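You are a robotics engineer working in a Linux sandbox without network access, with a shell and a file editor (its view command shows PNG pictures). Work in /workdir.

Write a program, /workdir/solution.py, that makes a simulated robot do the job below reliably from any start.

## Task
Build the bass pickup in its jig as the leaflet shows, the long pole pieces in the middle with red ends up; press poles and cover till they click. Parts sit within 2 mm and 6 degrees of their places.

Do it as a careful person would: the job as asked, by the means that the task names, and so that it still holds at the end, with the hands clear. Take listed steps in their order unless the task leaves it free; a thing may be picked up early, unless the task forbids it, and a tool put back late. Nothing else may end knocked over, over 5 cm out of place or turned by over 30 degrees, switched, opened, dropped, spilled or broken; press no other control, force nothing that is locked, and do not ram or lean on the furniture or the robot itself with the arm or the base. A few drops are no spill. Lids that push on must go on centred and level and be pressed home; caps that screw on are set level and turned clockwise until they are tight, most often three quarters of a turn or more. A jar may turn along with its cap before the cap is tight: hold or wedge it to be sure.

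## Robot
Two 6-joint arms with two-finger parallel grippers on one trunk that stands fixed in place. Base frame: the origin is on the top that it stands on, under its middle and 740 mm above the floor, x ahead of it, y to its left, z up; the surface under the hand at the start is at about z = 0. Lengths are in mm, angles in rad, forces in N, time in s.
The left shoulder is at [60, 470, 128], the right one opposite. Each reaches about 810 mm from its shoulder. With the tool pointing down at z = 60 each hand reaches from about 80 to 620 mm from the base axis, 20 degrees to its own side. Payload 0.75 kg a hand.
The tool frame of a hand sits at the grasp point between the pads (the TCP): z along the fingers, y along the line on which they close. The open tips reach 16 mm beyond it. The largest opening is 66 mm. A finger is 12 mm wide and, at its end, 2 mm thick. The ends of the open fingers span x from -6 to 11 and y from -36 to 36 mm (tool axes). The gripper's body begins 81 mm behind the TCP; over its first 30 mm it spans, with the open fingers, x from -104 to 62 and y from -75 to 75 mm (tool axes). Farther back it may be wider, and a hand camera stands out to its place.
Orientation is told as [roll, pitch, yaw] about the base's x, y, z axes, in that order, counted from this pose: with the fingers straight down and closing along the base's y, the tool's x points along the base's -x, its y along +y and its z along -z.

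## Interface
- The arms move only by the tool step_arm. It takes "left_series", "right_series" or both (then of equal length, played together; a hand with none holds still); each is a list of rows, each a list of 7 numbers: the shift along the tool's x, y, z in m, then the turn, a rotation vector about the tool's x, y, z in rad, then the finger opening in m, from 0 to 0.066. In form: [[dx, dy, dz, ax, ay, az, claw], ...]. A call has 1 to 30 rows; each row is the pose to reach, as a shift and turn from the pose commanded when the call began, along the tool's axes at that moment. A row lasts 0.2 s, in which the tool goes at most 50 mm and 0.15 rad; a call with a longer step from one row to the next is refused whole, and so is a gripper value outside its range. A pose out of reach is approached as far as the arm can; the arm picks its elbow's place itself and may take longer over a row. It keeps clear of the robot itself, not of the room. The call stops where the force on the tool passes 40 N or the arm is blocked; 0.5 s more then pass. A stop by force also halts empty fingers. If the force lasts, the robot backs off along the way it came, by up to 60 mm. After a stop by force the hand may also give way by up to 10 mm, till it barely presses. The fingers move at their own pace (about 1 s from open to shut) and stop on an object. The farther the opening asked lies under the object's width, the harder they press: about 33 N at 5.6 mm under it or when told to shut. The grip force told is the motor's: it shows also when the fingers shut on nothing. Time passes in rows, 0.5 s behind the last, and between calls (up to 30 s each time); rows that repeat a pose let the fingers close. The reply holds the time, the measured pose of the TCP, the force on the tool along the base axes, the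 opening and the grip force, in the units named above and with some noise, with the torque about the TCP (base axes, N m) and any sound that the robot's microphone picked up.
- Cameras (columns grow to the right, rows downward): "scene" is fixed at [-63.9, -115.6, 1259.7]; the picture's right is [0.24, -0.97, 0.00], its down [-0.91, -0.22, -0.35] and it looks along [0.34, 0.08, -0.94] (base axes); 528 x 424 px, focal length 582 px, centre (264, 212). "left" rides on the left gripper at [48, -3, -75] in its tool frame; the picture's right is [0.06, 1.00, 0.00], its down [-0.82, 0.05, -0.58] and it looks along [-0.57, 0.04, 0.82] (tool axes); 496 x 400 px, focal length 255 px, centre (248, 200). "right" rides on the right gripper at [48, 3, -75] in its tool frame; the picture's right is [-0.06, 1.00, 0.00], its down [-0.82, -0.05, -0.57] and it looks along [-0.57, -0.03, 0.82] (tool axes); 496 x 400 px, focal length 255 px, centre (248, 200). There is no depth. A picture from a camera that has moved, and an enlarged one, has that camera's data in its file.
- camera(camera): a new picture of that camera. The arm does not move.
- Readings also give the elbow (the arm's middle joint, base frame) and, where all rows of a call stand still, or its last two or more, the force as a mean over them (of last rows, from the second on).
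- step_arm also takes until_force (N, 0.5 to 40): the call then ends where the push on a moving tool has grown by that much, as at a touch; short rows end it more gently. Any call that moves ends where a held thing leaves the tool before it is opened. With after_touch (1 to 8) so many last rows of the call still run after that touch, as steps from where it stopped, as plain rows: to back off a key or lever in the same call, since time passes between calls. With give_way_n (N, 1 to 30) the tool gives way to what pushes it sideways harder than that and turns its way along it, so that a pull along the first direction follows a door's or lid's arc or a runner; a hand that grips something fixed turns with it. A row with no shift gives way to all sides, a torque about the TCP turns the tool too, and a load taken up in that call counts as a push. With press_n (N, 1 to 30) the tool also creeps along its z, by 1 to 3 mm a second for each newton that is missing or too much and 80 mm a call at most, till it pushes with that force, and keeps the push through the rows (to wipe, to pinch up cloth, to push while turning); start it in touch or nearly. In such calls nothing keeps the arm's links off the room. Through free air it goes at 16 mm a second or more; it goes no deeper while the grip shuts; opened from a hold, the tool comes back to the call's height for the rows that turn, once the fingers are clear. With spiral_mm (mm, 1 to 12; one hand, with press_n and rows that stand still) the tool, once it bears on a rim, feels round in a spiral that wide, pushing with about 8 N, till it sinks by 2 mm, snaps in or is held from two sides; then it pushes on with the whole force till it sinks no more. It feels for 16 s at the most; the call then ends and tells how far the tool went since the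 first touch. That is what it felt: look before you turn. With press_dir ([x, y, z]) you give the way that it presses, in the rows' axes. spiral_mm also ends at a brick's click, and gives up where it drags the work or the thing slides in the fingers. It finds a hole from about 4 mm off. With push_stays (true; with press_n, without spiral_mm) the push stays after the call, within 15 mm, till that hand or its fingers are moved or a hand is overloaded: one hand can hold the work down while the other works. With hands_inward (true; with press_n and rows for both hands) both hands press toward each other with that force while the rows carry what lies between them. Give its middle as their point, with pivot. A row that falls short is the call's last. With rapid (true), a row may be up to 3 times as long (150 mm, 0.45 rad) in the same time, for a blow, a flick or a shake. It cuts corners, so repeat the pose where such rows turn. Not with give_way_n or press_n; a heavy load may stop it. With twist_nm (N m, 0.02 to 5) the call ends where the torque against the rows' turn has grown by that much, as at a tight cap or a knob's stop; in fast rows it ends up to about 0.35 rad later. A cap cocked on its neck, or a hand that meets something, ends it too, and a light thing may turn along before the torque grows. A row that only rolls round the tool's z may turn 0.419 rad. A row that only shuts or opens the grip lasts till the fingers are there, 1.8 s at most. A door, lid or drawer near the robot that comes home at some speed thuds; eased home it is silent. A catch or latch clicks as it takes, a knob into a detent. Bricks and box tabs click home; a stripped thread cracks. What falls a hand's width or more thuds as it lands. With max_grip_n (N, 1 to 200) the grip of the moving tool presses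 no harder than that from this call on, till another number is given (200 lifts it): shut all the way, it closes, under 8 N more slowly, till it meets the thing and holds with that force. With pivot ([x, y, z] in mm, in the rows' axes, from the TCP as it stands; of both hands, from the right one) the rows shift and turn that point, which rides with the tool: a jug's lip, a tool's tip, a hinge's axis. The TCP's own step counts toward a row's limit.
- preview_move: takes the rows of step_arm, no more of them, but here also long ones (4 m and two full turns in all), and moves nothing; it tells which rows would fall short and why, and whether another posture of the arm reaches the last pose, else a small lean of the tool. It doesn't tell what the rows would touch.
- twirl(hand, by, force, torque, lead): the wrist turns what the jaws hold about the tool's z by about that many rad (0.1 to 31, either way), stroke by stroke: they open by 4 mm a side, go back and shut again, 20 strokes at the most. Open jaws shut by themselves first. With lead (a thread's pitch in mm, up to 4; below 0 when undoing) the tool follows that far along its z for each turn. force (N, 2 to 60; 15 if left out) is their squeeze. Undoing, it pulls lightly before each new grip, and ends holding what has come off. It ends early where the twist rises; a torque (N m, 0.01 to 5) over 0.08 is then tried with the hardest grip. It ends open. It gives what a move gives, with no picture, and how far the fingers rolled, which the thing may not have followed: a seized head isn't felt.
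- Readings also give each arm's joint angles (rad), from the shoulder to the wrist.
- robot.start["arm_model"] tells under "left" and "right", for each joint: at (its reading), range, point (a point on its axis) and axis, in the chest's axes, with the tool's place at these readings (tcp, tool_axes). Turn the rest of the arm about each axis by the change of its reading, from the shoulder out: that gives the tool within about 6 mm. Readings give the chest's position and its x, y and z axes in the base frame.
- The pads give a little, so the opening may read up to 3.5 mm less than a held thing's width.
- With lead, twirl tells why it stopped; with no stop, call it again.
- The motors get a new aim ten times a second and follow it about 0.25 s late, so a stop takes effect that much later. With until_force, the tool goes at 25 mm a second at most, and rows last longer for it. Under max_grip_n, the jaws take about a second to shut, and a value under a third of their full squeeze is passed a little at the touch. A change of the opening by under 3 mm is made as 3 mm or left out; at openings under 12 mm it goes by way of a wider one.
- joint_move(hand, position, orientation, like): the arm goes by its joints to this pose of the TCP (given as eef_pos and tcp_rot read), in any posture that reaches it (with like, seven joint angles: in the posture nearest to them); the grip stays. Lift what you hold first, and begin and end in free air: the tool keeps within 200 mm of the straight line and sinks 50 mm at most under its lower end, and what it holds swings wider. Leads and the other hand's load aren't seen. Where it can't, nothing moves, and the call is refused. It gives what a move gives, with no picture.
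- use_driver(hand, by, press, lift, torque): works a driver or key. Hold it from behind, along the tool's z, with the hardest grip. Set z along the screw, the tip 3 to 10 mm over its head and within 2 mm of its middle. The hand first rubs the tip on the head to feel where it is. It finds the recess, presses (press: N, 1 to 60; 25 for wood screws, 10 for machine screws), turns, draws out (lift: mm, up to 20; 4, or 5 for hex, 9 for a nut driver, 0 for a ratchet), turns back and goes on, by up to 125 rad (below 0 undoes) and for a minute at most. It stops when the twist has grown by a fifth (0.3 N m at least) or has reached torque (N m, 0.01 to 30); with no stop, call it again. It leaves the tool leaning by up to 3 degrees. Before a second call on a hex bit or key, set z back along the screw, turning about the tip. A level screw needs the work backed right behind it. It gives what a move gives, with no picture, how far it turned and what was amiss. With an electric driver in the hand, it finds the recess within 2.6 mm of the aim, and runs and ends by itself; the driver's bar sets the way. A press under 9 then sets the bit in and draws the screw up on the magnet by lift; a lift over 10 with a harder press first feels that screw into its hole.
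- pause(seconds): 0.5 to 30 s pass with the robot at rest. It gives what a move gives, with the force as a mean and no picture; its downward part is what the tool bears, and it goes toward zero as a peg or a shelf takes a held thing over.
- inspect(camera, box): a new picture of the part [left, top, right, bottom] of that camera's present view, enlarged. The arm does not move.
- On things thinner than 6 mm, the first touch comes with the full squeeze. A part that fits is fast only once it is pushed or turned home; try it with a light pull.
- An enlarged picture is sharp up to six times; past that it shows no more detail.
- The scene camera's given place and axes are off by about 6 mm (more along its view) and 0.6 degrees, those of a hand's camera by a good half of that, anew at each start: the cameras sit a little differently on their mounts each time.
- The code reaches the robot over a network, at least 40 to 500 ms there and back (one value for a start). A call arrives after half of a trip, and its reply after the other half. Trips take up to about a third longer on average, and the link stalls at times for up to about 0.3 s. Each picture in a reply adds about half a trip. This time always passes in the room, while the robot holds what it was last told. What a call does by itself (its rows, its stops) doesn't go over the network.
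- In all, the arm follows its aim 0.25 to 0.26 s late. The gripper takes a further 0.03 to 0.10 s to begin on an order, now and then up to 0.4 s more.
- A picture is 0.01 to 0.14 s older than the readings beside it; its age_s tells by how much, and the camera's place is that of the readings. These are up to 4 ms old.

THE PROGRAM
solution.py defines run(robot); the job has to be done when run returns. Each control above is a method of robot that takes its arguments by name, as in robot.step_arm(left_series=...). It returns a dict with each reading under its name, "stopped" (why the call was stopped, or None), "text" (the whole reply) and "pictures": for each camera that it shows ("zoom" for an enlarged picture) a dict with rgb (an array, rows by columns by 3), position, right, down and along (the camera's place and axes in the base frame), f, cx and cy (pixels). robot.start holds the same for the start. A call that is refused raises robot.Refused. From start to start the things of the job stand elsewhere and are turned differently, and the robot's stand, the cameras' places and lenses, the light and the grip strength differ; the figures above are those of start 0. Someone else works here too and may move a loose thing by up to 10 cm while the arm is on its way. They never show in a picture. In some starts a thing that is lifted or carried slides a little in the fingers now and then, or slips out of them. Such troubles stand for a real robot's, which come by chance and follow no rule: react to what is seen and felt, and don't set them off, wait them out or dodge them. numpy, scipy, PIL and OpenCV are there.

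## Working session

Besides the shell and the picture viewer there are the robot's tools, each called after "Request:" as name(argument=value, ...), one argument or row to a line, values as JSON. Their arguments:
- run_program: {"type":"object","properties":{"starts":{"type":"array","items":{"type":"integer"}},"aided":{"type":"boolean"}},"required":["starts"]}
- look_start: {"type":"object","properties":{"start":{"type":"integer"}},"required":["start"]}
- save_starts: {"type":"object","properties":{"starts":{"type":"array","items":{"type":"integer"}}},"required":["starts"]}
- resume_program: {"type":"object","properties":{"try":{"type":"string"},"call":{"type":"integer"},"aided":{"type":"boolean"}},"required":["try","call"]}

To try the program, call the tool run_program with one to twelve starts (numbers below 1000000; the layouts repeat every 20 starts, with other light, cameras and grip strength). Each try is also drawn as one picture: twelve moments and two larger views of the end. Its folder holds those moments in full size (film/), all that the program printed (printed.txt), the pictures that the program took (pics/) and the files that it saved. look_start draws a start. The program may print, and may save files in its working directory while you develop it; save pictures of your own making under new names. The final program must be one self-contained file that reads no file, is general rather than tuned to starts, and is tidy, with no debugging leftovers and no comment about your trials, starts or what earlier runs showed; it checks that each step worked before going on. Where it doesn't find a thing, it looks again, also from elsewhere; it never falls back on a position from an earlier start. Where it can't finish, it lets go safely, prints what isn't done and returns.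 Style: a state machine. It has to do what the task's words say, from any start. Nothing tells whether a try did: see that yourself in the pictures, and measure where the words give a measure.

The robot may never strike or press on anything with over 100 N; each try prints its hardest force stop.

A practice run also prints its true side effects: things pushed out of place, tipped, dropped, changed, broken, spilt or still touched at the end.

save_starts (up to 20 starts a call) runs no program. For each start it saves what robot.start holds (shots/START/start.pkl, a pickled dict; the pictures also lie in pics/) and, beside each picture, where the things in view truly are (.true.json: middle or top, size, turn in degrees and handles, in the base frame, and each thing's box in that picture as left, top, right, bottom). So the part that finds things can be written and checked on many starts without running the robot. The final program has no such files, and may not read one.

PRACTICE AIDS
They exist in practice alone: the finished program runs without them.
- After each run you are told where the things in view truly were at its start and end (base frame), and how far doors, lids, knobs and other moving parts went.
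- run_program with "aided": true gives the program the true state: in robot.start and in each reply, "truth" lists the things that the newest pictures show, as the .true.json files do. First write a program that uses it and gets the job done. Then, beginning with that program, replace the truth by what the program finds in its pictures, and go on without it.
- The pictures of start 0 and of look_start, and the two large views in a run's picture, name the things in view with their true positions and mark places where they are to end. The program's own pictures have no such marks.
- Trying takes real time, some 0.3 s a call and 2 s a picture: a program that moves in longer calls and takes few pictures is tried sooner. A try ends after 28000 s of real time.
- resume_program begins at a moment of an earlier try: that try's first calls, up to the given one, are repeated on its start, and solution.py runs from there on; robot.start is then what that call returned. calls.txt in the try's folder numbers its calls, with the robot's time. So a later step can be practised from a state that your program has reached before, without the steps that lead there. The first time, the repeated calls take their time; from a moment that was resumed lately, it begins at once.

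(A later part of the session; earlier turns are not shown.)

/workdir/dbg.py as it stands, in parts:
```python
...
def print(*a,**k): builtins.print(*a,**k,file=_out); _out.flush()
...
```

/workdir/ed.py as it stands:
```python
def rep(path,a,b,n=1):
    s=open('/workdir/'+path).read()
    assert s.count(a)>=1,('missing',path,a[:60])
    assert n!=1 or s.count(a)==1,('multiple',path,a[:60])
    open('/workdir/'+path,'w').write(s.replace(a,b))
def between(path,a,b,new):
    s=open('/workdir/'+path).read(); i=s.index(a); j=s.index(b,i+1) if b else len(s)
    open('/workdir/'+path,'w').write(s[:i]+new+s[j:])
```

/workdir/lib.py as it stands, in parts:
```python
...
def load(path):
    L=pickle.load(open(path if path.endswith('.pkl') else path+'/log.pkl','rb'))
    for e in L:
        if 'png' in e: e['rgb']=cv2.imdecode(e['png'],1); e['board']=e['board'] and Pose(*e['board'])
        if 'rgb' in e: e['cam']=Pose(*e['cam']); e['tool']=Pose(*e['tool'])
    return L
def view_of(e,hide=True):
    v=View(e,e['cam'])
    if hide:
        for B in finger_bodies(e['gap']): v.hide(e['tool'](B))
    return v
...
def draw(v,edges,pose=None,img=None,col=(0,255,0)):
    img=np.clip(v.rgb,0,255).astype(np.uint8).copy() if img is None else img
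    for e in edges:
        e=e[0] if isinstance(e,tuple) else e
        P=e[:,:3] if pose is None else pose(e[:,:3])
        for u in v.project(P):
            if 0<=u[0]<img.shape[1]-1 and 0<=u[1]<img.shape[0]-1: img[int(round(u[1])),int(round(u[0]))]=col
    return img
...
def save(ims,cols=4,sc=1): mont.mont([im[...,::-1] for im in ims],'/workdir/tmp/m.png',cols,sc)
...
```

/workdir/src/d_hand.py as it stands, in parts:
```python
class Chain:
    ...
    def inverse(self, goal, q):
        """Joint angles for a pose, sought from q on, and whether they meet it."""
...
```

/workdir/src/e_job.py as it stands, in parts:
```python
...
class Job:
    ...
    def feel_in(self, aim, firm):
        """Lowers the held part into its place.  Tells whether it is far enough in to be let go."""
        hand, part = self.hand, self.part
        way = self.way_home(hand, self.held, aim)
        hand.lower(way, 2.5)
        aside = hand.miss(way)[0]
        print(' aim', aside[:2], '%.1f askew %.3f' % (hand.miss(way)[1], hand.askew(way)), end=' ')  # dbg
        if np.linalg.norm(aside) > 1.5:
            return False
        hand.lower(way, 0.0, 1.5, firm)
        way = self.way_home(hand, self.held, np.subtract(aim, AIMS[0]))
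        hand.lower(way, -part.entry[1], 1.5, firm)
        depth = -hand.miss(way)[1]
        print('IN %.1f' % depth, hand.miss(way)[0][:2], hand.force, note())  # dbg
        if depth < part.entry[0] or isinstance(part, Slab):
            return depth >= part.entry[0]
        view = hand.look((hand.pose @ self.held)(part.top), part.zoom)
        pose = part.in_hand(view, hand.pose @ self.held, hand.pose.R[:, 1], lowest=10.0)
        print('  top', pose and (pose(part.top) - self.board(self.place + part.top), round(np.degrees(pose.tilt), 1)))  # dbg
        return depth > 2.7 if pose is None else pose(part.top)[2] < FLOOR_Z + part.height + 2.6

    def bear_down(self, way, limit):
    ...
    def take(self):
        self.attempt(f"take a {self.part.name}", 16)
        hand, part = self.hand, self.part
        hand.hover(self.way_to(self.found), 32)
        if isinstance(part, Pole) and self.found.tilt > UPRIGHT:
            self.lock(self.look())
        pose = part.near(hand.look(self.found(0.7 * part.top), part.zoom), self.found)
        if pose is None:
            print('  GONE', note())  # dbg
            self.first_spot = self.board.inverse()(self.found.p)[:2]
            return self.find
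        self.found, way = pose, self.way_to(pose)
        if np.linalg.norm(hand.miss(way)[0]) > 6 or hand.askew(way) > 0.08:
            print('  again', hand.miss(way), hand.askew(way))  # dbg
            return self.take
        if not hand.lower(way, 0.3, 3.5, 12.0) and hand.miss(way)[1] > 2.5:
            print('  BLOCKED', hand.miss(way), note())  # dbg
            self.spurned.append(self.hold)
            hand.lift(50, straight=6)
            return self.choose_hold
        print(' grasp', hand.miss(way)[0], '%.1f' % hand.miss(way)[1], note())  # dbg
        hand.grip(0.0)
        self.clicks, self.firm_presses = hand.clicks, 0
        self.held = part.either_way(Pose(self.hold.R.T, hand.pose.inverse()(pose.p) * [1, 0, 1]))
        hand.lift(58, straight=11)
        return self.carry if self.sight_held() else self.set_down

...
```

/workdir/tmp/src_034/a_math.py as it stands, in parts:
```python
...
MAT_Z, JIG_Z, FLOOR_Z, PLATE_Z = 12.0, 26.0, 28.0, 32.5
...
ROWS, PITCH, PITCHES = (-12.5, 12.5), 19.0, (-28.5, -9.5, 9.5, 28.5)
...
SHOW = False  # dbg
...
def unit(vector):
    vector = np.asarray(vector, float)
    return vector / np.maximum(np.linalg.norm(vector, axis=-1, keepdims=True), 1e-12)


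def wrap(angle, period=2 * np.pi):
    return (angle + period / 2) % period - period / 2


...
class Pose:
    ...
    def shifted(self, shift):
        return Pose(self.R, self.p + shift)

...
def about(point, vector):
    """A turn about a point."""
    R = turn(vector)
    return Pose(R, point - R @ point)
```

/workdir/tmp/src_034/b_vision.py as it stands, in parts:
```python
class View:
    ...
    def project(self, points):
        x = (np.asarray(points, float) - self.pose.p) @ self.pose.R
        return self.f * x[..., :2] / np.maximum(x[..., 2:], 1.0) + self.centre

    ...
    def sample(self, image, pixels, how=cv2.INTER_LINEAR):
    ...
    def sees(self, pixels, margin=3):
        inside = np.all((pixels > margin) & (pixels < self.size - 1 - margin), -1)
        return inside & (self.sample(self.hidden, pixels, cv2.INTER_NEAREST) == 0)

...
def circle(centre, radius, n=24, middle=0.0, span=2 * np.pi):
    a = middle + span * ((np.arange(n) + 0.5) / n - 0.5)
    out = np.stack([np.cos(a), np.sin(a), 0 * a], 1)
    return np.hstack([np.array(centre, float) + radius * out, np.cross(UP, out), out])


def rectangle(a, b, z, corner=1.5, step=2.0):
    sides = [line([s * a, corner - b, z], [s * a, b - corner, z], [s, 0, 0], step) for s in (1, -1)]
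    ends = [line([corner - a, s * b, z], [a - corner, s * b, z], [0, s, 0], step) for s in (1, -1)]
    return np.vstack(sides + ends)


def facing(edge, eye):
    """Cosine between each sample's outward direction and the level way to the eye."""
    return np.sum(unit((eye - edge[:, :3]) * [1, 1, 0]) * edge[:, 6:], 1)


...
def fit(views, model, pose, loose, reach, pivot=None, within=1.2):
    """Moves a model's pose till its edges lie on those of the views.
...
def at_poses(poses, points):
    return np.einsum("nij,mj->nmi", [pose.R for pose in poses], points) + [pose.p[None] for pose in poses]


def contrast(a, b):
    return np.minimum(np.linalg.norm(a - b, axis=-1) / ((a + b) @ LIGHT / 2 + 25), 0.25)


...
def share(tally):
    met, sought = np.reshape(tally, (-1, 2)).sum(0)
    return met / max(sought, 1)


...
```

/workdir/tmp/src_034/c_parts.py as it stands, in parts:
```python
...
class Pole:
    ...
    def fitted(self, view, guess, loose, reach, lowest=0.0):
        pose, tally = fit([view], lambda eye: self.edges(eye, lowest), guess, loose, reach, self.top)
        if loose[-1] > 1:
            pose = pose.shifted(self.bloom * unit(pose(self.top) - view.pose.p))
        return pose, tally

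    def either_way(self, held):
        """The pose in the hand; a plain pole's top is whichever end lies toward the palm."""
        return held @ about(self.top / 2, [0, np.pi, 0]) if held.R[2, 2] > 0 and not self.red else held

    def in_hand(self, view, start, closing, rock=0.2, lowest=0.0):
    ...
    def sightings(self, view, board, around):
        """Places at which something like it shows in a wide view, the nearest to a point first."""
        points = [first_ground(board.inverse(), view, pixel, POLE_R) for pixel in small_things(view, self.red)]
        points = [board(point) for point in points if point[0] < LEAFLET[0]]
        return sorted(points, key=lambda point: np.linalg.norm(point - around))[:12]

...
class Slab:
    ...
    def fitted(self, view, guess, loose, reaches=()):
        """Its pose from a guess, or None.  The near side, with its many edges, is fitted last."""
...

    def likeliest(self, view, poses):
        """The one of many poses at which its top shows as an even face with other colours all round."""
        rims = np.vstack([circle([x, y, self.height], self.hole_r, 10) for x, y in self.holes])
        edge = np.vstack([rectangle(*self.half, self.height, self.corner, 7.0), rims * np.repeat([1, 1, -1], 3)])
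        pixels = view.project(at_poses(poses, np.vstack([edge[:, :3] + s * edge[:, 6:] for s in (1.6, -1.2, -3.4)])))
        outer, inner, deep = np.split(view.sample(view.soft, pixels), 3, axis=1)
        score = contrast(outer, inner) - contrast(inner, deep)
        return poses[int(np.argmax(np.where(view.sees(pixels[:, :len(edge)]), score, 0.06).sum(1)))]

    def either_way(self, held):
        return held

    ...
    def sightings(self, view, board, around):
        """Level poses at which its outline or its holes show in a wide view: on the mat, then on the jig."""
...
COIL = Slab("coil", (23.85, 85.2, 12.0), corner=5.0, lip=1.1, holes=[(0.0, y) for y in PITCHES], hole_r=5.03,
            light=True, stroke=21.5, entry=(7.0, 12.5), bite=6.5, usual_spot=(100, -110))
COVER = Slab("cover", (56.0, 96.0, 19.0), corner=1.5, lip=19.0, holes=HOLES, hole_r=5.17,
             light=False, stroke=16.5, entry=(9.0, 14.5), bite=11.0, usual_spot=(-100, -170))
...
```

```bash
cd /workdir && python3 - <<'E'
from ed import *
f='src/e_job.py'
rep(f,'''        return depth > 2.7 if pose is None else pose(part.top)[2] < FLOOR_Z + part.height + 2.6
''','''        if pose is None:
            return depth > 2.7
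        off = pose(part.top) - self.board(self.place + part.top)
        return max(off[2], np.hypot(*off[:2])) < 2.6
''')
f='src/c_parts.py'
between(f,'''    def likeliest(self, view, poses):''','''    def either_way(self, held):
        return held

''','''    def evenness(self, view, poses):
        """For each of many poses, how well its top shows as an even face with other colours all round."""
        rims = np.vstack([circle([x, y, self.height], self.hole_r, 10) for x, y in self.holes])
        edge = np.vstack([rectangle(*self.half, self.height, self.corner, 7.0), rims * np.repeat([1, 1, -1], 3)])
        pixels = view.project(at_poses(poses, np.vstack([edge[:, :3] + s * edge[:, 6:] for s in (1.6, -1.2, -3.4)])))
        outer, inner, deep = np.split(view.sample(view.soft, pixels), 3, axis=1)
        score = contrast(outer, inner) - contrast(inner, deep)
        return np.where(view.sees(pixels[:, :len(edge)]), score, 0.06).sum(1)

    def likeliest(self, view, poses):
        return poses[int(np.argmax(self.evenness(view, poses)))]

    def tumbled(self, view, guess):
        """Its pose where it rests askew on something, seen about where a level guess is, or None."""
        def edges(eye):
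            bottom = rectangle(*self.half, 0.0, self.corner, 1.0)
            return self.edges(eye) + [(bottom[facing(bottom, eye) > 0.1], "any")]

        middle, along = guess(self.top), guess.R[:, 1]
        ray, steps = unit(view.pose.p - middle), np.arange(-9, 9.1, 1.8)
        shifts = [guess.R @ [x, y + PITCH * k, 0] for x in steps for y in steps for k in (0, 1, -1)]
        starts = []
        for roll, pitch in product(np.arange(-0.75, 0.8, 0.25), (0, 0.3, -0.3)):
            turned = [about(middle, pitch * unit(np.cross(along, ray)) + yaw * ray) @ about(middle, roll * along) @ guess
                      for yaw in (0, 0.06, -0.06)]
            pose = self.likeliest(view, [pose.shifted(shift) for pose in turned for shift in shifts])
            starts.append(self.likeliest(view, [pose.shifted(depth * ray) for depth in np.arange(-24, 25, 6)]))
        fits = []
        for k in np.argsort(-self.evenness(view, starts))[:8]:
            pose = starts[k]
            for reach in (2.5, 1.2):
                pose, tally = fit([view], edges, pose, [0.2, 0.2, 0.1, 6, 6, 15], reach, self.top)
            if SHOW: print('  tumbled', tally.tolist(), pose.p, pose.R[:, 2])  # dbg
            fits.append((share(tally) * (min(share(tally[:2]), share(tally[2])) > 0.6), pose))
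        met, pose = max(fits, key=lambda fitted: fitted[0])
        return pose if met > 0.65 else None

''')
E
cat > t30.py <<'E'
import lib,time,sys
from lib import *
lib.SHOW=len(sys.argv)>1
ims=[]
for run,w,z,part,truth in (('035_start24',160,162,COIL,(336,-49,56)),('035_start31',169,170,COIL,(341,-17,55)),('035_start23',167,167,COVER,(355,-36,52)),('035_start26',178,178,COVER,(354,-39,52)),('035_start23',165,165,COVER,(355,-36,52)),('035_start26',176,176,COVER,(354,-39,52))):
    L=load('runs/'+run); e=L[w]; v=view_of(e); b=e['board']
    S=part.sightings(v,b,b([0,0,12]))
    print(run,w,[(b.inverse()(p.p).round().tolist(),round(wrap(p.yaw-b.yaw,np.pi),2)) for p in S],'truth',np.subtract(truth,(345,-50,0)))
    S=[p for p in S if p.p[2]>40][:1]
    v=view_of(L[z])
    for g in S:
        t=time.time(); p=part.tumbled(v,g); print('  ->',p and (b.inverse()(p(part.top/2)),p.R[:,2]),'%.1fs'%(time.time()-t))
        img=draw(v,part.edges(g.inverse()(v.pose.p)),g,col=(255,0,255))
        if p: img=draw(v,part.edges(p.inverse()(v.pose.p))+[rectangle(*part.half,0,part.corner)],p,img)
        ims.append(img)
save(ims,3,1.3)
E
python3 t30.py
```

```text
035_start24 160 [([156.0, -111.0, 12.0], 0.04), ([156.0, -71.0, 12.0], 0.04), ([-36.0, 30.0, 12.0], -0.07), ([-74.0, 11.0, 45.0], -0.07)] truth [-9  1 56]
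  -> None 0.7s
035_start31 169 [([10.0, 42.0, 12.0], -0.09), ([-31.0, 36.0, 12.0], -0.09), ([-31.0, -31.0, 12.0], 0.02), ([0.0, 37.0, 45.0], -0.09)] truth [-4 33 55]
  -> (array([-3.68, 32.9 , 55.57]), array([0.2 , 0.16, 0.97])) 0.6s
035_start23 167 [([19.0, 28.0, 12.0], 0.09), ([7.0, 18.0, 45.0], 0.09)] truth [10 14 52]
  -> (array([12.46, 15.1 , 48.51]), array([0.32, 0.12, 0.94])) 0.9s
035_start26 178 [([22.0, 7.0, 12.0], 0.07), ([9.0, 11.0, 45.0], 0.07)] truth [ 9 11 52]
  -> (array([11.81, 10.6 , 49.7 ]), array([0.25, 0.15, 0.96])) 0.9s
035_start23 165 [([18.0, 1.0, 12.0], -0.01), ([17.0, 40.0, 12.0], 0.09), ([10.0, 5.0, 45.0], -0.01)] truth [10 14 52]
  -> None 0.9s
035_start26 176 [([7.0, 43.0, 12.0], -0.04), ([9.0, 6.0, 45.0], 0.07)] truth [ 9 11 52]
  -> (array([ 9.87, -7.85, 53.93]), array([0.25, 0.12, 0.96])) 0.9s
```

View /workdir/tmp/m.png

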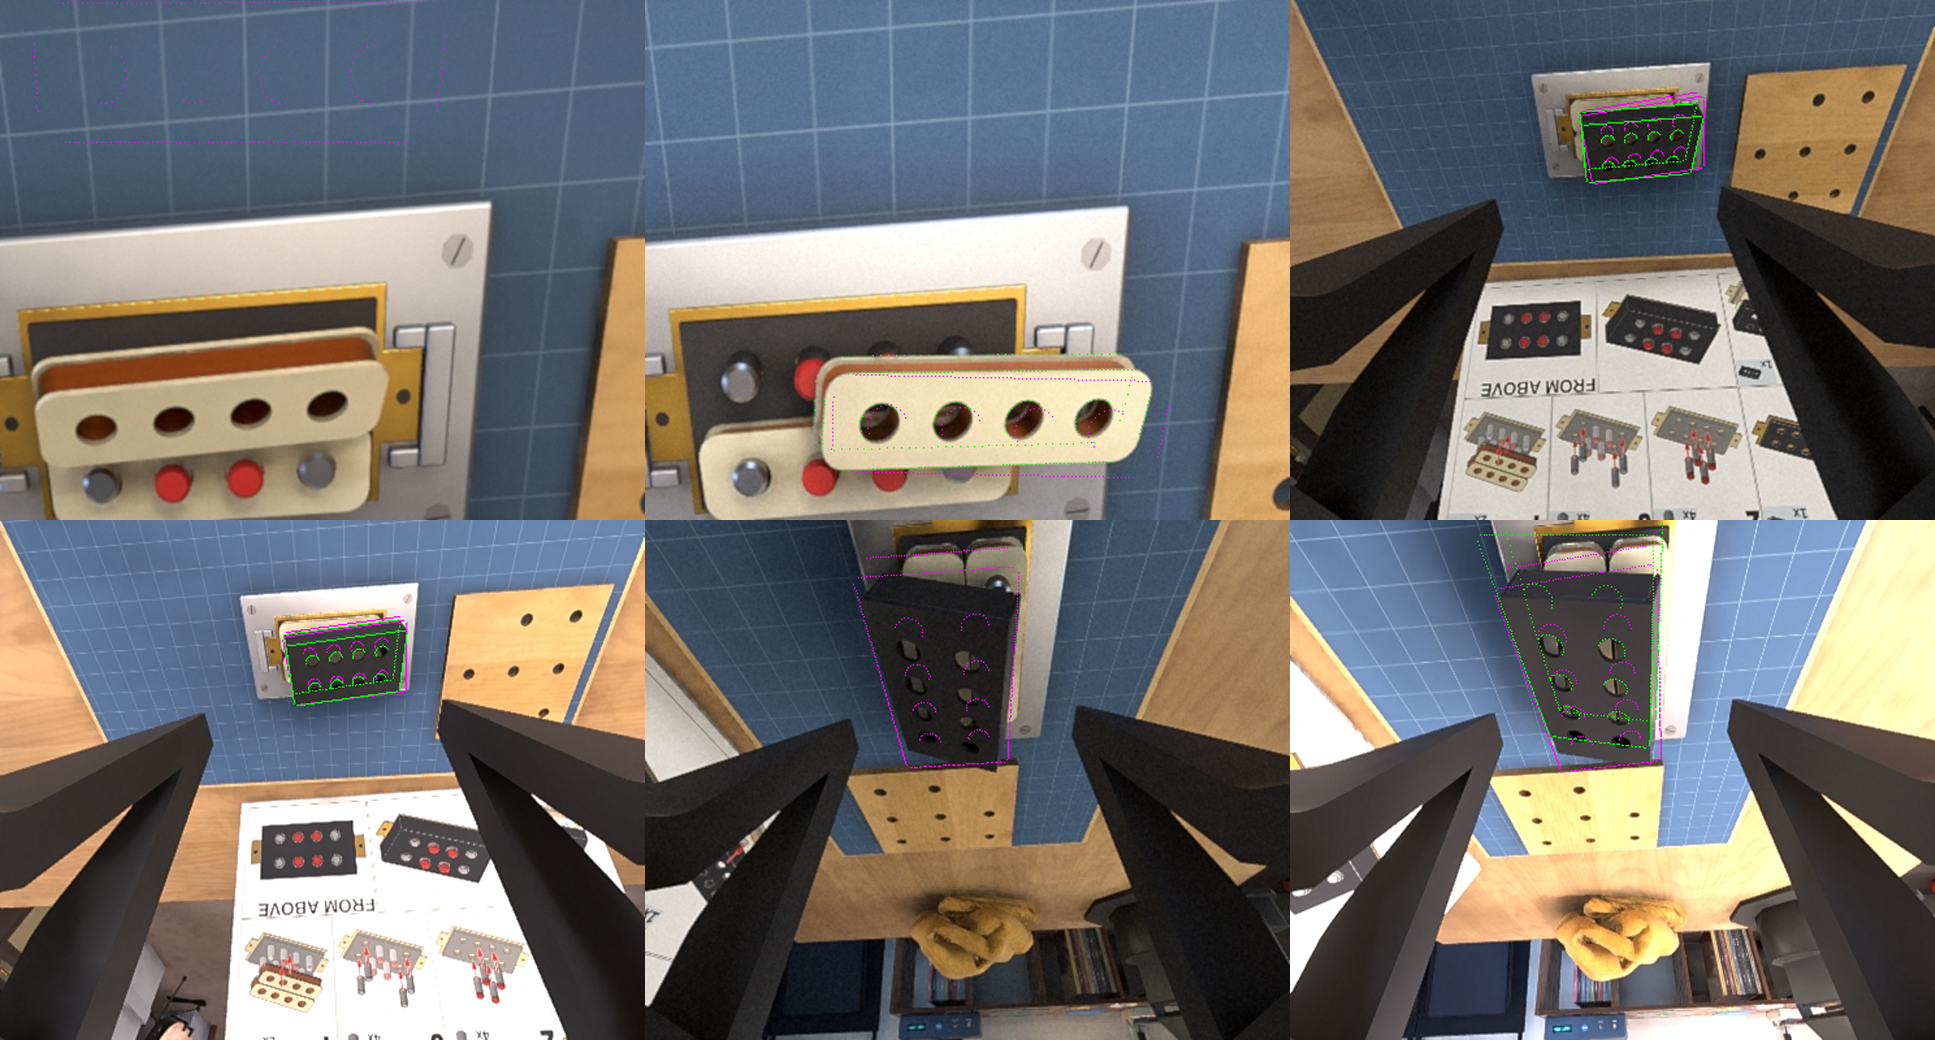

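```bash
cd /workdir && cat build.sh && wc -l src/*.py && cat src/e_job.py
```

```text
#!/bin/bash
# build.sh [experiment files]: solution.py = src parts + given files; no files: the clean final build
cd /workdir
python3 - "$@" <<'P'
import glob,sys
final=len(sys.argv)==1
fs=sorted(glob.glob('src/[a-z]_*.py' if final else 'src/[a-y]_*.py'))+sys.argv[1:]
s='\n\n'.join(open(f).read().rstrip('\n')+'\n' for f in fs)
if final: s=''.join(l for l in s.splitlines(True) if not l.rstrip().endswith('# dbg'))
open('solution.py','w').write(s)
compile(s,'s','exec')
P
  125 src/a_math.py
  247 src/b_vision.py
  474 src/c_parts.py
  310 src/d_hand.py
  533 src/e_job.py
   10 src/z_run.py
 1699 total
class Trouble(Exception):
    """A step can't be done."""


def lean_of(held):
    """The lean of the tool at which a held thing stands upright."""
    return float(np.arctan2(-held.R[0, 2], -held.R[2, 2]))


def can_stand(lean):
    """Whether a thing held at that lean can be set down so nearly upright that it stays up."""
    return LEANS[0] - 0.12 < lean < LEANS[1] + 0.12


def tool_at(axes, tip):
    return Pose(axes, tip - axes @ TIP)


def finger_points(opening):
    """Points on the outer faces of the fingers' ends, in the tool's axes."""
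    outer, corner, _, far, root = FINGER
    front, back = np.linspace(corner, outer, 4), np.linspace(far + [0, 1.6, 0], root + [0, 6, 0], 4)
    points = np.vstack([front, back, (front + back) / 2]) + [0, opening / 2, 0]
    return np.vstack([points, points * [1, -1, 1]])


class Job:
    """The assembly as a state machine: each state is a method that gives the next one."""

    def __init__(self, robot):
        self.left, self.right = Hand(robot, "left"), Hand(robot, "right")
        self.hand = self.left
        self.board = None
        self.built, self.tries = [], {}
        self.part = self.place = self.first_spot = None
        self.found = self.hold = self.held = None
        self.spurned = []
        self.clicks = self.firm_presses = 0

    def attempt(self, what, limit):
        """Counts a try at something for this part; gives the number of earlier ones."""
        key = (what, len(self.built))
        self.tries[key] = self.tries.get(key, 0) + 1
        if self.tries[key] > limit:
            raise Trouble(f"too many tries to {what}")
        return self.tries[key] - 1

    # The hands

    def rise(self, z):
        hand = self.hand
        if hand.pose.p[2] < z - 15:
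            hand.go(hand.pose.shifted((z - hand.pose.p[2] + 8) * UP - 8 * hand.outward(hand.pose.p)))

    def park(self):
        side = np.sign(self.hand.shoulder[1])
        self.rise(150)
        self.hand.opening = OPEN
        self.hand.go(Pose(tool_axes(-side * 0.3), [290, side * 330, 240]))

    def use(self, hand):
        """Makes this the hand at work and takes the other out of its way."""
        if hand is not self.hand:
            self.park()
        self.hand = hand
        return hand

    def inward(self, hand):
        """The yaw at which a hand works over the jig: across it from its own side."""
        return self.board.yaw - np.sign(hand.shoulder[1]) * np.pi / 2

    def has_part(self):
        return self.held is not None and self.hand.gap > 4

    def release(self, clearance):
        self.held = None
        self.hand.grip(min(self.hand.gap + 1.2 + 2 * clearance, OPEN))
        self.hand.lift(45, straight=6)

    # Seeing

    def landmarks(self, eye):
        """The edges that the baseplate shows to an eye, if that is near and high enough."""
        filled = [place[:2] for _, place in self.built]
        edges = plate_edges(eye, [hole for hole in HOLES if hole not in filled])
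        clear = eye[2] - PLATE_Z > 0.5 * np.hypot(*eye[:2])
        return edges if clear else [(edge[:0], colour) for edge, colour in edges]

    def look(self, point=None, zoom=1.0, placed=False):
        """A view in which the parts in the jig and in the hand are marked as hiding things."""
        view = self.hand.look(point, zoom)
        for part, place in self.built + [(self.part, self.place)] * placed:
            view.hide(self.board(part.body + place))
        if self.held is not None:
            view.hide((self.hand.pose @ self.held)(self.part.body))
        return view

    def lock(self, view):
        """Corrects the hand's pose, and the view's, by the baseplate and the mat.  Tells whether it could."""
        hand = self.hand
        pose = track_board(view, self.board, self.landmarks)
        if pose is not None:
            old = hand.pose  # dbg
            hand.correct(self.board @ pose.inverse() @ hand.pose)
            view.pose = hand.pose @ hand.mount
            if np.linalg.norm(hand.pose.p - old.p) > 4: print(' fix', hand.side, hand.pose.p - old.p, note())  # dbg
        return pose is not None

    def sight_board(self, around, anew):
        """Seeks the baseplate from several places and ties the hand to it; anew sets the board's frame."""
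        hand = self.hand
        for aside in ([0, 0, 0], [-70, 70, 0], [-70, -70, 0], [50, -90, 0], [50, 90, 0]):
            hand.face(around + aside, 270)
            view = hand.look()
            pose = find_board(view, around, self.landmarks)
            if pose is not None:
                if anew:
                    arm = turn(pose.yaw * UP) @ pose.inverse()(hand.pose.p)
                    self.board = level(pose.yaw, (hand.pose.p - arm) * [1, 1, 0])
                hand.correct(self.board @ pose.inverse() @ hand.pose)
                return True
        return False

    def settle_in(self, hand, around):
        """Ties a hand and its camera to the board, and finds how it has to lean over the jig."""
        self.use(hand)
        side = np.sign(hand.shoulder[1])
        for aside in ([-30, 120, 0], [40, 170, 0], [-80, 200, 0]):
            hand.face(around + np.multiply(aside, [1, side, 1]), 220, lean=0.0)
            if hand.find_own_camera():
                break
        else:
            raise Trouble(f"the {hand.side} camera doesn't show its fingers")
        if not self.sight_board(around, self.board is None):
            raise Trouble("the baseplate isn't in sight")
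        for spot, distance in (([0, 0], 190), ([-50, 50], 200), ([0, 90], 200), ([60, 110], 200)):
            hand.face(self.board([spot[0], side * spot[1], MAT_Z]), distance)
            self.lock(self.look())
        self.set_lean(hand)

    def set_lean(self, hand):
        for hand.lean in np.arange(0.3, 0.9, 0.02):
            axes = tool_axes(self.inward(hand), hand.lean - 0.05)
            if all(hand.reaches(Pose(axes, self.board([*hole, 60]))) for hole in HOLES):
                return

    def sight_held(self):
        """Finds how the part sits in the fingers.  Tells whether it could."""
        hand, part = self.hand, self.part
        if abs(hand.gap + 1.2 - part.width) > 2.8:
            return False
        for zoom, rock in ((part.zoom, 0.2), (part.zoom * 0.6 + 0.4, 0.6)):
            view = hand.look((hand.pose @ self.held)(part.top / 2), zoom)
            pose = part.in_hand(view, hand.pose @ self.held, hand.pose.R[:, 1], rock)
            if pose is not None:
                held = part.either_way(hand.pose.inverse() @ pose)
                if np.linalg.norm(held.p - self.held.p) > 1.0: print('  slid', held.p - self.held.p, round(np.degrees(lean_of(held) - lean_of(self.held)), 1), note())  # dbg
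                self.held = held
                return True
        return False

    def sight_placed(self):
        """How high the part stands over its place, or None where it isn't there."""
        hand, part, home = self.hand, self.part, self.board @ Pose(p=self.place)
        for distance in (0, 170):
            if distance:
                hand.face(home(part.top), distance, self.inward(hand), 0.3)
            self.lock(self.look(placed=True))
            pose = part.in_place(hand.look(home(part.top), part.zoom), home)
            if pose is not None:
                off = home.inverse()(pose(part.top)) - part.top
                print(' placed', off, 'tilt %.1f' % np.degrees(pose.tilt), note())  # dbg
                if np.hypot(*off[:2]) < 2:
                    return off[2]
        return None

    def is_free(self, pose):
        """Whether bare mat shows all round the place where the part would rest at a pose."""
        middle = pose(self.part.top / 2) * [1, 1, 0] + MAT_Z * UP
        past = np.cross(UP, self.hand.outward(middle)) * isinstance(self.part, Slab)
        self.hand.face(middle + 150 * past, 230 + 70 * np.linalg.norm(past))
        view = self.look()
        self.lock(view)
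        image, seen, places = view.from_above(middle, (70, 70), 0.5)
        local = pose.inverse()(places) - self.part.top / 2
        around = np.all(np.abs(local) < np.r_[self.part.half, self.part.height / 2] + [18, 18, 12], -1)
        return np.mean(blueness(image[around & seen]) > 0.12) > 0.95 if np.mean(seen[around]) > 0.5 else False

    # Planning

    def room(self, tool, opening):
        """How much room the open fingers and the palm have at a pose."""
        tool = self.board.inverse() @ tool
        blocks = [*BLOCKS, *((place[:2], part.half, place[2] + part.height) for part, place in self.built)]
        fingers, palm = tool(finger_points(opening)), tool(PALM)
        gaps = [np.maximum(beside(block, points), 3 * (points[:, 2] - block[2])).min()
                for block in blocks for points in (fingers, palm)]
        return min(*gaps, np.min(LEAFLET[0] + LEAFLET[1] * palm[:, 2] - palm[:, 0]) / 3 + 2)

    def way_home(self, hand, held, aim=(0, 0)):
        """The way on which a held part comes down to where it first meets its place."""
        lean = lean_of(held)
        axes = tool_axes(self.inward(hand), lean)
        if isinstance(self.part, Slab):
            reverse = (axes @ held.R)[:, 0] @ self.board.R[:, 0] < 0
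            axes = turn((self.board.yaw + np.pi * reverse) * UP) @ held.R.T
        elif hand.lean - 0.12 < lean < hand.lean - 0.05:
            axes = tool_axes(self.inward(hand), hand.lean - 0.05)
        aside = [aim[0], aim[1] * np.sign(hand.shoulder[1]), self.part.stroke]
        return Way(hand, Pose(axes, self.board(np.add(self.place, aside)) - axes @ held.p), held.p)

    def regrips(self, hand, held):
        """How often the part, held like this, has to be set down before it can go in its place."""
        tip, lean = held.inverse()(TIP), lean_of(held)
        if isinstance(self.part, Pole):
            sound = 9.0 < tip[2] < self.part.height - 2 and np.hypot(*tip[:2]) < 6 and 0.15 < lean
        else:
            sound = 2.0 < tip[2] < self.part.height - 1.5 and abs(tip[1]) < 36 and -0.3 < lean
        if sound and lean < 0.8 and hand.reaches(self.way_home(hand, held).goal, 65):
            return 0
        return 1 if can_stand(lean) else 2

    def holds_to_try(self, hand, found):
        """Poses of the tool in the found part's frame, each with its cost."""
        part, holds = self.part, []
        if isinstance(part, Slab):
            for yaw, lean, along, less in product((1, -1), (0, 0.15, 0.3, hand.lean, 0.62), (0, 19, -19), (0, 3)):
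                tool = tool_at(tool_axes(yaw * np.pi / 2, lean), part.top + [0, along, less - part.bite])
                holds.append((8 * lean + abs(along) / 8 + less, tool))
        elif found.tilt < UPRIGHT:
            for swing, lean in product(np.arange(-3, 5) * np.pi / 4, (hand.lean, 0.7, 0.0)):
                tool = tool_at(tool_axes(self.inward(hand) + swing, lean), found(POLE_GRIP * UP))
                cost = 2 * abs(swing) + 20 * abs(lean - hand.lean) + 8 * (hand is self.right)
                holds.append((cost, found.inverse() @ tool))
        else:
            for yaw, lean, along in product((0, np.pi), (-0.54, -0.25, 0, 0.25, 0.5), (0.5, 0.3, 0.7, 0.15, 0.85)):
                tip = found(along * part.top) + (1.5 + 4.5 * abs(np.sin(lean)) - POLE_R) * UP
                tool = tool_at(tool_axes(heading(found.R[:, 2]) + yaw, lean), tip)
                holds.append((3 * abs(lean) + 20 * abs(along - 0.5), found.inverse() @ tool))
        return holds

    def best_hold(self, found, most=2):
        """The hand, hold and clearance that suit a part lying so, with that many regrips at most, or None."""
        part, choices = self.part, []
        for hand in (self.left, self.right):
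            for cost, hold in self.holds_to_try(hand, found):
                tool = found @ hold
                cost += abs(hand.swing(tool) - heading(hand.outward(tool.p))) / 2
                cost += 15 * sum(np.abs(hold(FINGER) - other(FINGER)).max() < 3 for other in self.spurned)
                rooms = np.array([self.room(tool, part.width + 2 * clearance) for clearance in part.clearances])
                cramps = 3 * np.maximum(3 - rooms, 0) + 8 * np.maximum(1 - rooms, 0) + [0, 2, 4]
                cramped, clearance = min(zip(cramps, part.clearances))
                choices.append((cost + cramped, hand, hold, clearance))
        best, least = None, np.inf
        for cost, hand, hold, clearance in sorted(choices, key=lambda choice: choice[0]):
            if cost >= least:
                break
            regrips = self.regrips(hand, part.either_way(hold.inverse()))
            if regrips <= most and cost + 14 * regrips < least and hand.reaches(found @ hold, 60):
                best, least = (hand, hold, clearance), cost + 14 * regrips
        return best

    def can_rest(self, tool, regrips):
        """Whether the held part can be let go at a pose of the tool, and taken again well enough."""
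        return (self.room(tool.shifted(1.5 * UP), self.part.width + 8) > 2 and self.hand.reaches(tool)
                and self.best_hold(self.at_rest(tool @ self.held), regrips) is not None)

    def resting_place(self):
        """A pose of the tool that rests the held part where it came from or in the yard, or None."""
        hand, held, lean = self.hand, self.held, lean_of(self.held)
        back = self.found @ held.inverse()
        if isinstance(self.part, Slab) and self.found.p[2] < JIG_Z - 4 and self.can_rest(back, 0):
            return back
        upright = can_stand(lean)
        lean = np.clip(lean if upright else wrap(lean - np.pi / 2, np.pi), *LEANS)
        for spot in sorted(YARD, key=lambda spot: np.linalg.norm(self.board([*spot, 0]) - hand.shoulder)):
            for swing in np.array([0, 1, -1, 2, -2, 3, -3, 4]) * np.pi / 4:
                axes = tool_axes(self.inward(hand) + swing, lean)
                body = (Pose(axes) @ held)(self.part.body)
                tool = Pose(axes, self.board([*spot, MAT_Z]) - [*body.mean(0)[:2], body[:, 2].min()])
                if self.can_rest(tool, 1 - upright):
                    if self.is_free(tool @ held):
                        return tool
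                    break
        return None

    def at_rest(self, pose):
        """The pose that the part settles in when it is let go at that one."""
        if isinstance(self.part, Slab):
            return level(pose.yaw, pose.p)
        if pose.tilt < 0.8:
            return Pose(p=[*pose.p[:2], MAT_Z])
        return self.part.laid(np.r_[pose(self.part.top / 2)[:2], MAT_Z + POLE_R], unit(pose.R[:, 2] * [1, 1, 0]))

    def way_to(self, pose):
        if isinstance(self.part, Slab):
            return Way(self.hand, pose @ self.hold, TIP, pose.R[:, 2], self.part.bite)
        return Way(self.hand, pose @ self.hold, TIP, UP, 8.0 * (pose.tilt > UPRIGHT))

    # Feeling

    def feel_in(self, aim, firm):
        """Lowers the held part into its place.  Tells whether it is far enough in to be let go."""
        hand, part = self.hand, self.part
        way = self.way_home(hand, self.held, aim)
        hand.lower(way, 2.5)
        aside = hand.miss(way)[0]
        print(' aim', aside[:2], '%.1f askew %.3f' % (hand.miss(way)[1], hand.askew(way)), end=' ')  # dbg
        if np.linalg.norm(aside) > 1.5:
            return False
        hand.lower(way, 0.0, 1.5, firm)
        way = self.way_home(hand, self.held, np.subtract(aim, AIMS[0]))
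        hand.lower(way, -part.entry[1], 1.5, firm)
        depth = -hand.miss(way)[1]
        print('IN %.1f' % depth, hand.miss(way)[0][:2], hand.force, note())  # dbg
        if depth < part.entry[0] or isinstance(part, Slab):
            return depth >= part.entry[0]
        view = hand.look((hand.pose @ self.held)(part.top), part.zoom)
        pose = part.in_hand(view, hand.pose @ self.held, hand.pose.R[:, 1], lowest=10.0)
        print('  top', pose and (pose(part.top) - self.board(self.place + part.top), round(np.degrees(pose.tilt), 1)))  # dbg
        if pose is None:
            return depth > 2.7
        off = pose(part.top) - self.board(self.place + part.top)
        return max(off[2], np.hypot(*off[:2])) < 2.6

    def bear_down(self, way, limit):
        """Presses in steps till a click is heard or the force reaches a limit.  Tells whether it did."""
        hand, posture = self.hand, self.hand.q.copy()
        for _ in range(30):
            aside, above = hand.miss(way)
            print('%.1f/%.0f(%.1f,%.1f)' % (-above, hand.force[2], *aside[:2]), end=' ')  # dbg
            if hand.clicks > self.clicks or np.linalg.norm(aside) > 3.5 or above < -4:
                break
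            if hand.force[2] > limit:
                return True
            if not hand.push(way.point, posture, 3.0):
                break
        return False

    # States

    def locate(self):
        self.settle_in(self.right, np.array([340.0, -50.0, PLATE_Z]))
        self.settle_in(self.left, self.board(PLATE_Z * UP))
        return self.next_part

    def relocate(self):
        """The board isn't where it was."""
        self.attempt("find the board again", 3)
        print(' RELOCATE', note())  # dbg
        if self.sight_board(self.board(PLATE_Z * UP), True):
            self.set_lean(self.left)
            self.set_lean(self.right)
        return self.find if self.held is None else self.carry

    def next_part(self):
        if len(self.built) == len(PLAN):
            return None
        self.part, self.place = PLAN[len(self.built)]
        self.first_spot, self.spurned = self.part.usual_spot, []
        print('PART', len(self.built), self.part.name, note())  # dbg
        return self.find

    def find(self):
        """Looks for the part, at its likeliest spot first."""
        self.attempt(f"find a {self.part.name}", 10)
        part, first = self.part, self.first_spot
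        self.hand.opening = OPEN
        self.rise(110)
        for spot in sorted(SURVEY, key=lambda spot: np.hypot(*np.subtract(spot, first))) * 2:
            hand = self.use(self.left if spot[1] > (-50 if isinstance(part, Pole) else 100) else self.right)
            point = self.board([*spot, MAT_Z])
            if isinstance(part, Pole):
                hand.face(point, 240, self.inward(hand) + 0.4 * np.sign(hand.shoulder[1]))
            else:
                hand.face(point, 330, self.board.yaw)
            view = self.look()
            self.lock(view)
            for sighting in part.sightings(view, self.board, point):
                self.found = part.close_up(hand, self.board, sighting)
                if self.found is not None and not self.is_built(self.found):
                    return self.choose_hold
        raise Trouble(f"no {part.name} is in sight")

    def is_built(self, pose):
        return any(part is self.part and np.linalg.norm(self.board(place) - pose.p) < 8 for part, place in self.built)

    def choose_hold(self):
        choice = self.best_hold(self.found)
        if choice is None:
            raise Trouble(f"the {self.part.name} is out of reach")
        hand, self.hold, clearance = choice
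        print(' hold', hand.side, 'lean %.2f' % lean_of(self.hold.inverse()), self.hold(TIP), clearance, 'at', self.board.inverse()(self.found.p), 'tilt %.1f' % np.degrees(self.found.tilt), note())  # dbg
        self.use(hand).opening = min(self.part.width + 2 * clearance, OPEN)
        return self.take

    def take(self):
        self.attempt(f"take a {self.part.name}", 16)
        hand, part = self.hand, self.part
        hand.hover(self.way_to(self.found), 32)
        if isinstance(part, Pole) and self.found.tilt > UPRIGHT:
            self.lock(self.look())
        pose = part.near(hand.look(self.found(0.7 * part.top), part.zoom), self.found)
        if pose is None:
            print('  GONE', note())  # dbg
            self.first_spot = self.board.inverse()(self.found.p)[:2]
            return self.find
        self.found, way = pose, self.way_to(pose)
        if np.linalg.norm(hand.miss(way)[0]) > 6 or hand.askew(way) > 0.08:
            print('  again', hand.miss(way), hand.askew(way))  # dbg
            return self.take
        if not hand.lower(way, 0.3, 3.5, 12.0) and hand.miss(way)[1] > 2.5:
            print('  BLOCKED', hand.miss(way), note())  # dbg
            self.spurned.append(self.hold)
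            hand.lift(50, straight=6)
            return self.choose_hold
        print(' grasp', hand.miss(way)[0], '%.1f' % hand.miss(way)[1], note())  # dbg
        hand.grip(0.0)
        self.clicks, self.firm_presses = hand.clicks, 0
        self.held = part.either_way(Pose(self.hold.R.T, hand.pose.inverse()(pose.p) * [1, 0, 1]))
        hand.lift(58, straight=11)
        return self.carry if self.sight_held() else self.set_down

    def carry(self):
        self.attempt(f"carry a {self.part.name}", 24)
        hand = self.hand
        if self.regrips(hand, self.held):
            return self.set_down
        hand.hover(self.way_home(hand, self.held), 27 if isinstance(self.part, Pole) else 22)
        locked = self.lock(self.look())
        if not self.sight_held():
            return self.set_down
        if not locked:
            return self.relocate if self.attempt("see the jig", 9) % 3 == 2 else self.carry
        way = self.way_home(hand, self.held)
        aside, above = hand.miss(way)
        print(' hover', aside, '%.1f askew %.3f' % (above, hand.askew(way)), note())  # dbg
        return self.insert if np.linalg.norm(aside) < 4.5 and above > 16 and hand.askew(way) < 0.05 else self.carry

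    def insert(self):
        hand, part = self.hand, self.part
        missed = self.attempt(f"put a {part.name} in", 14)
        is_pole = isinstance(part, Pole)
        hand.lower(self.way_home(hand, self.held), 15 if is_pole else 11)
        self.lock(self.look(self.board([*self.place[:2], PLATE_Z]), 2 if is_pole else 1))
        if not self.sight_held():
            return self.set_down
        self.clicks, self.firm_presses = hand.clicks, 0
        aim = np.subtract(AIMS[missed % len(AIMS)], (0, 0 if is_pole else 0.3))
        if self.feel_in(aim, 10.5 if is_pole and missed < 3 else 13.0):
            self.release(2.6 if part is COIL else 5.0)
            return self.check
        print(' MISS', note())  # dbg
        hand.lift(28, straight=max(-hand.miss(self.way_home(hand, self.held))[1], 0))
        return self.carry if self.sight_held() else self.set_down

    def check(self):
        part = self.part
        rise = self.sight_placed()
        if rise is None:
            print('  NOT THERE', note())  # dbg
            self.first_spot = (0, 0)
            return self.find
        clicked = self.hand.clicks > self.clicks
        if rise < 1.9 and (clicked or part is COIL or self.firm_presses >= 2):
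            if not clicked and part is not COIL:
                print(f"A {part.name} is down and was pressed firmly, but no click was heard.")
            self.built.append((part, self.place))
            return self.next_part
        return self.press

    def press(self):
        part = self.part
        self.attempt(f"press a {part.name} home", 6)
        heard = self.hand.clicks - self.clicks
        hand = self.use(self.right if isinstance(part, Slab) else self.hand)
        self.clicks = hand.clicks - heard
        spot = self.board(self.place + part.top)
        upright = isinstance(part, Slab) and hand.reaches(tool_at(tool_axes(self.inward(hand)), spot), 50)
        axes = tool_axes(self.inward(hand), 0.0 if upright else hand.lean)
        point = TIP if upright else FINGER[2] * [1, 0, 1]
        way = Way(hand, Pose(axes, spot - axes @ point), point)
        hand.opening = {COIL: 14.0, COVER: 44.0}.get(part, 0.0)
        hand.hover(way, 22)
        self.lock(self.look(placed=True))
        hand.lower(way, 2.0, 2.5)
        eased = hand.command
        self.firm_presses += self.bear_down(way, 12 if part is COIL else 33)
        print('CLICK' if hand.clicks > self.clicks else 'silent', hand.miss(way)[0][:2], hand.force, note())  # dbg
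        hand.travel(hand.straight(eased, 12))
        hand.lift(45)
        return self.check

    def set_down(self):
        """Rests the part to take it anew.  If it has slipped out, it may have fallen into its place."""
        hand, part = self.hand, self.part
        self.rise(100)
        if not self.has_part():
            print(' LOST', note())  # dbg
            self.held, hand.opening = None, OPEN
            return self.check
        self.attempt(f"set a {part.name} down", 8)
        tool = self.resting_place()
        if tool is None:
            raise Trouble(f"there is no room to set the {part.name} down")
        print(' SETDOWN', self.board.inverse()(tool.p), 'lean %.2f' % lean_of(self.held), note())  # dbg
        if not self.rest(tool):
            return self.set_down
        return self.choose_hold

    def rest(self, tool):
        """Lowers the held part onto the mat and lets go.  Tells whether it was still held."""
        hand, part = self.hand, self.part
        middle = self.held(part.top / 2)
        hand.hover(Way(hand, tool, middle), 30)
        self.lock(self.look())
        if not self.has_part():
            return False
        hand.lower(Way(hand, tool, middle), 5.0)
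        hand.lower(Way(hand, tool, middle, straight=4.0), -3.0, 1.5, 8.5)
        print(' rest %.1f' % hand.miss(Way(hand, tool, middle))[1], hand.force, note())  # dbg
        self.found = self.at_rest(hand.pose @ self.held)
        self.spurned = []
        self.release(4.0)
        return True

    def wind_up(self):
        """Lets go of what is still held, on the mat, and takes the hands away."""
        if self.has_part():
            self.rise(100)
            axes = tool_axes(self.inward(self.hand), np.clip(lean_of(self.held), 0.0, 0.7))
            self.rest(tool_at(axes, self.board([-80, 100 * np.sign(self.hand.shoulder[1]), MAT_Z + 10])))
        self.park()
```

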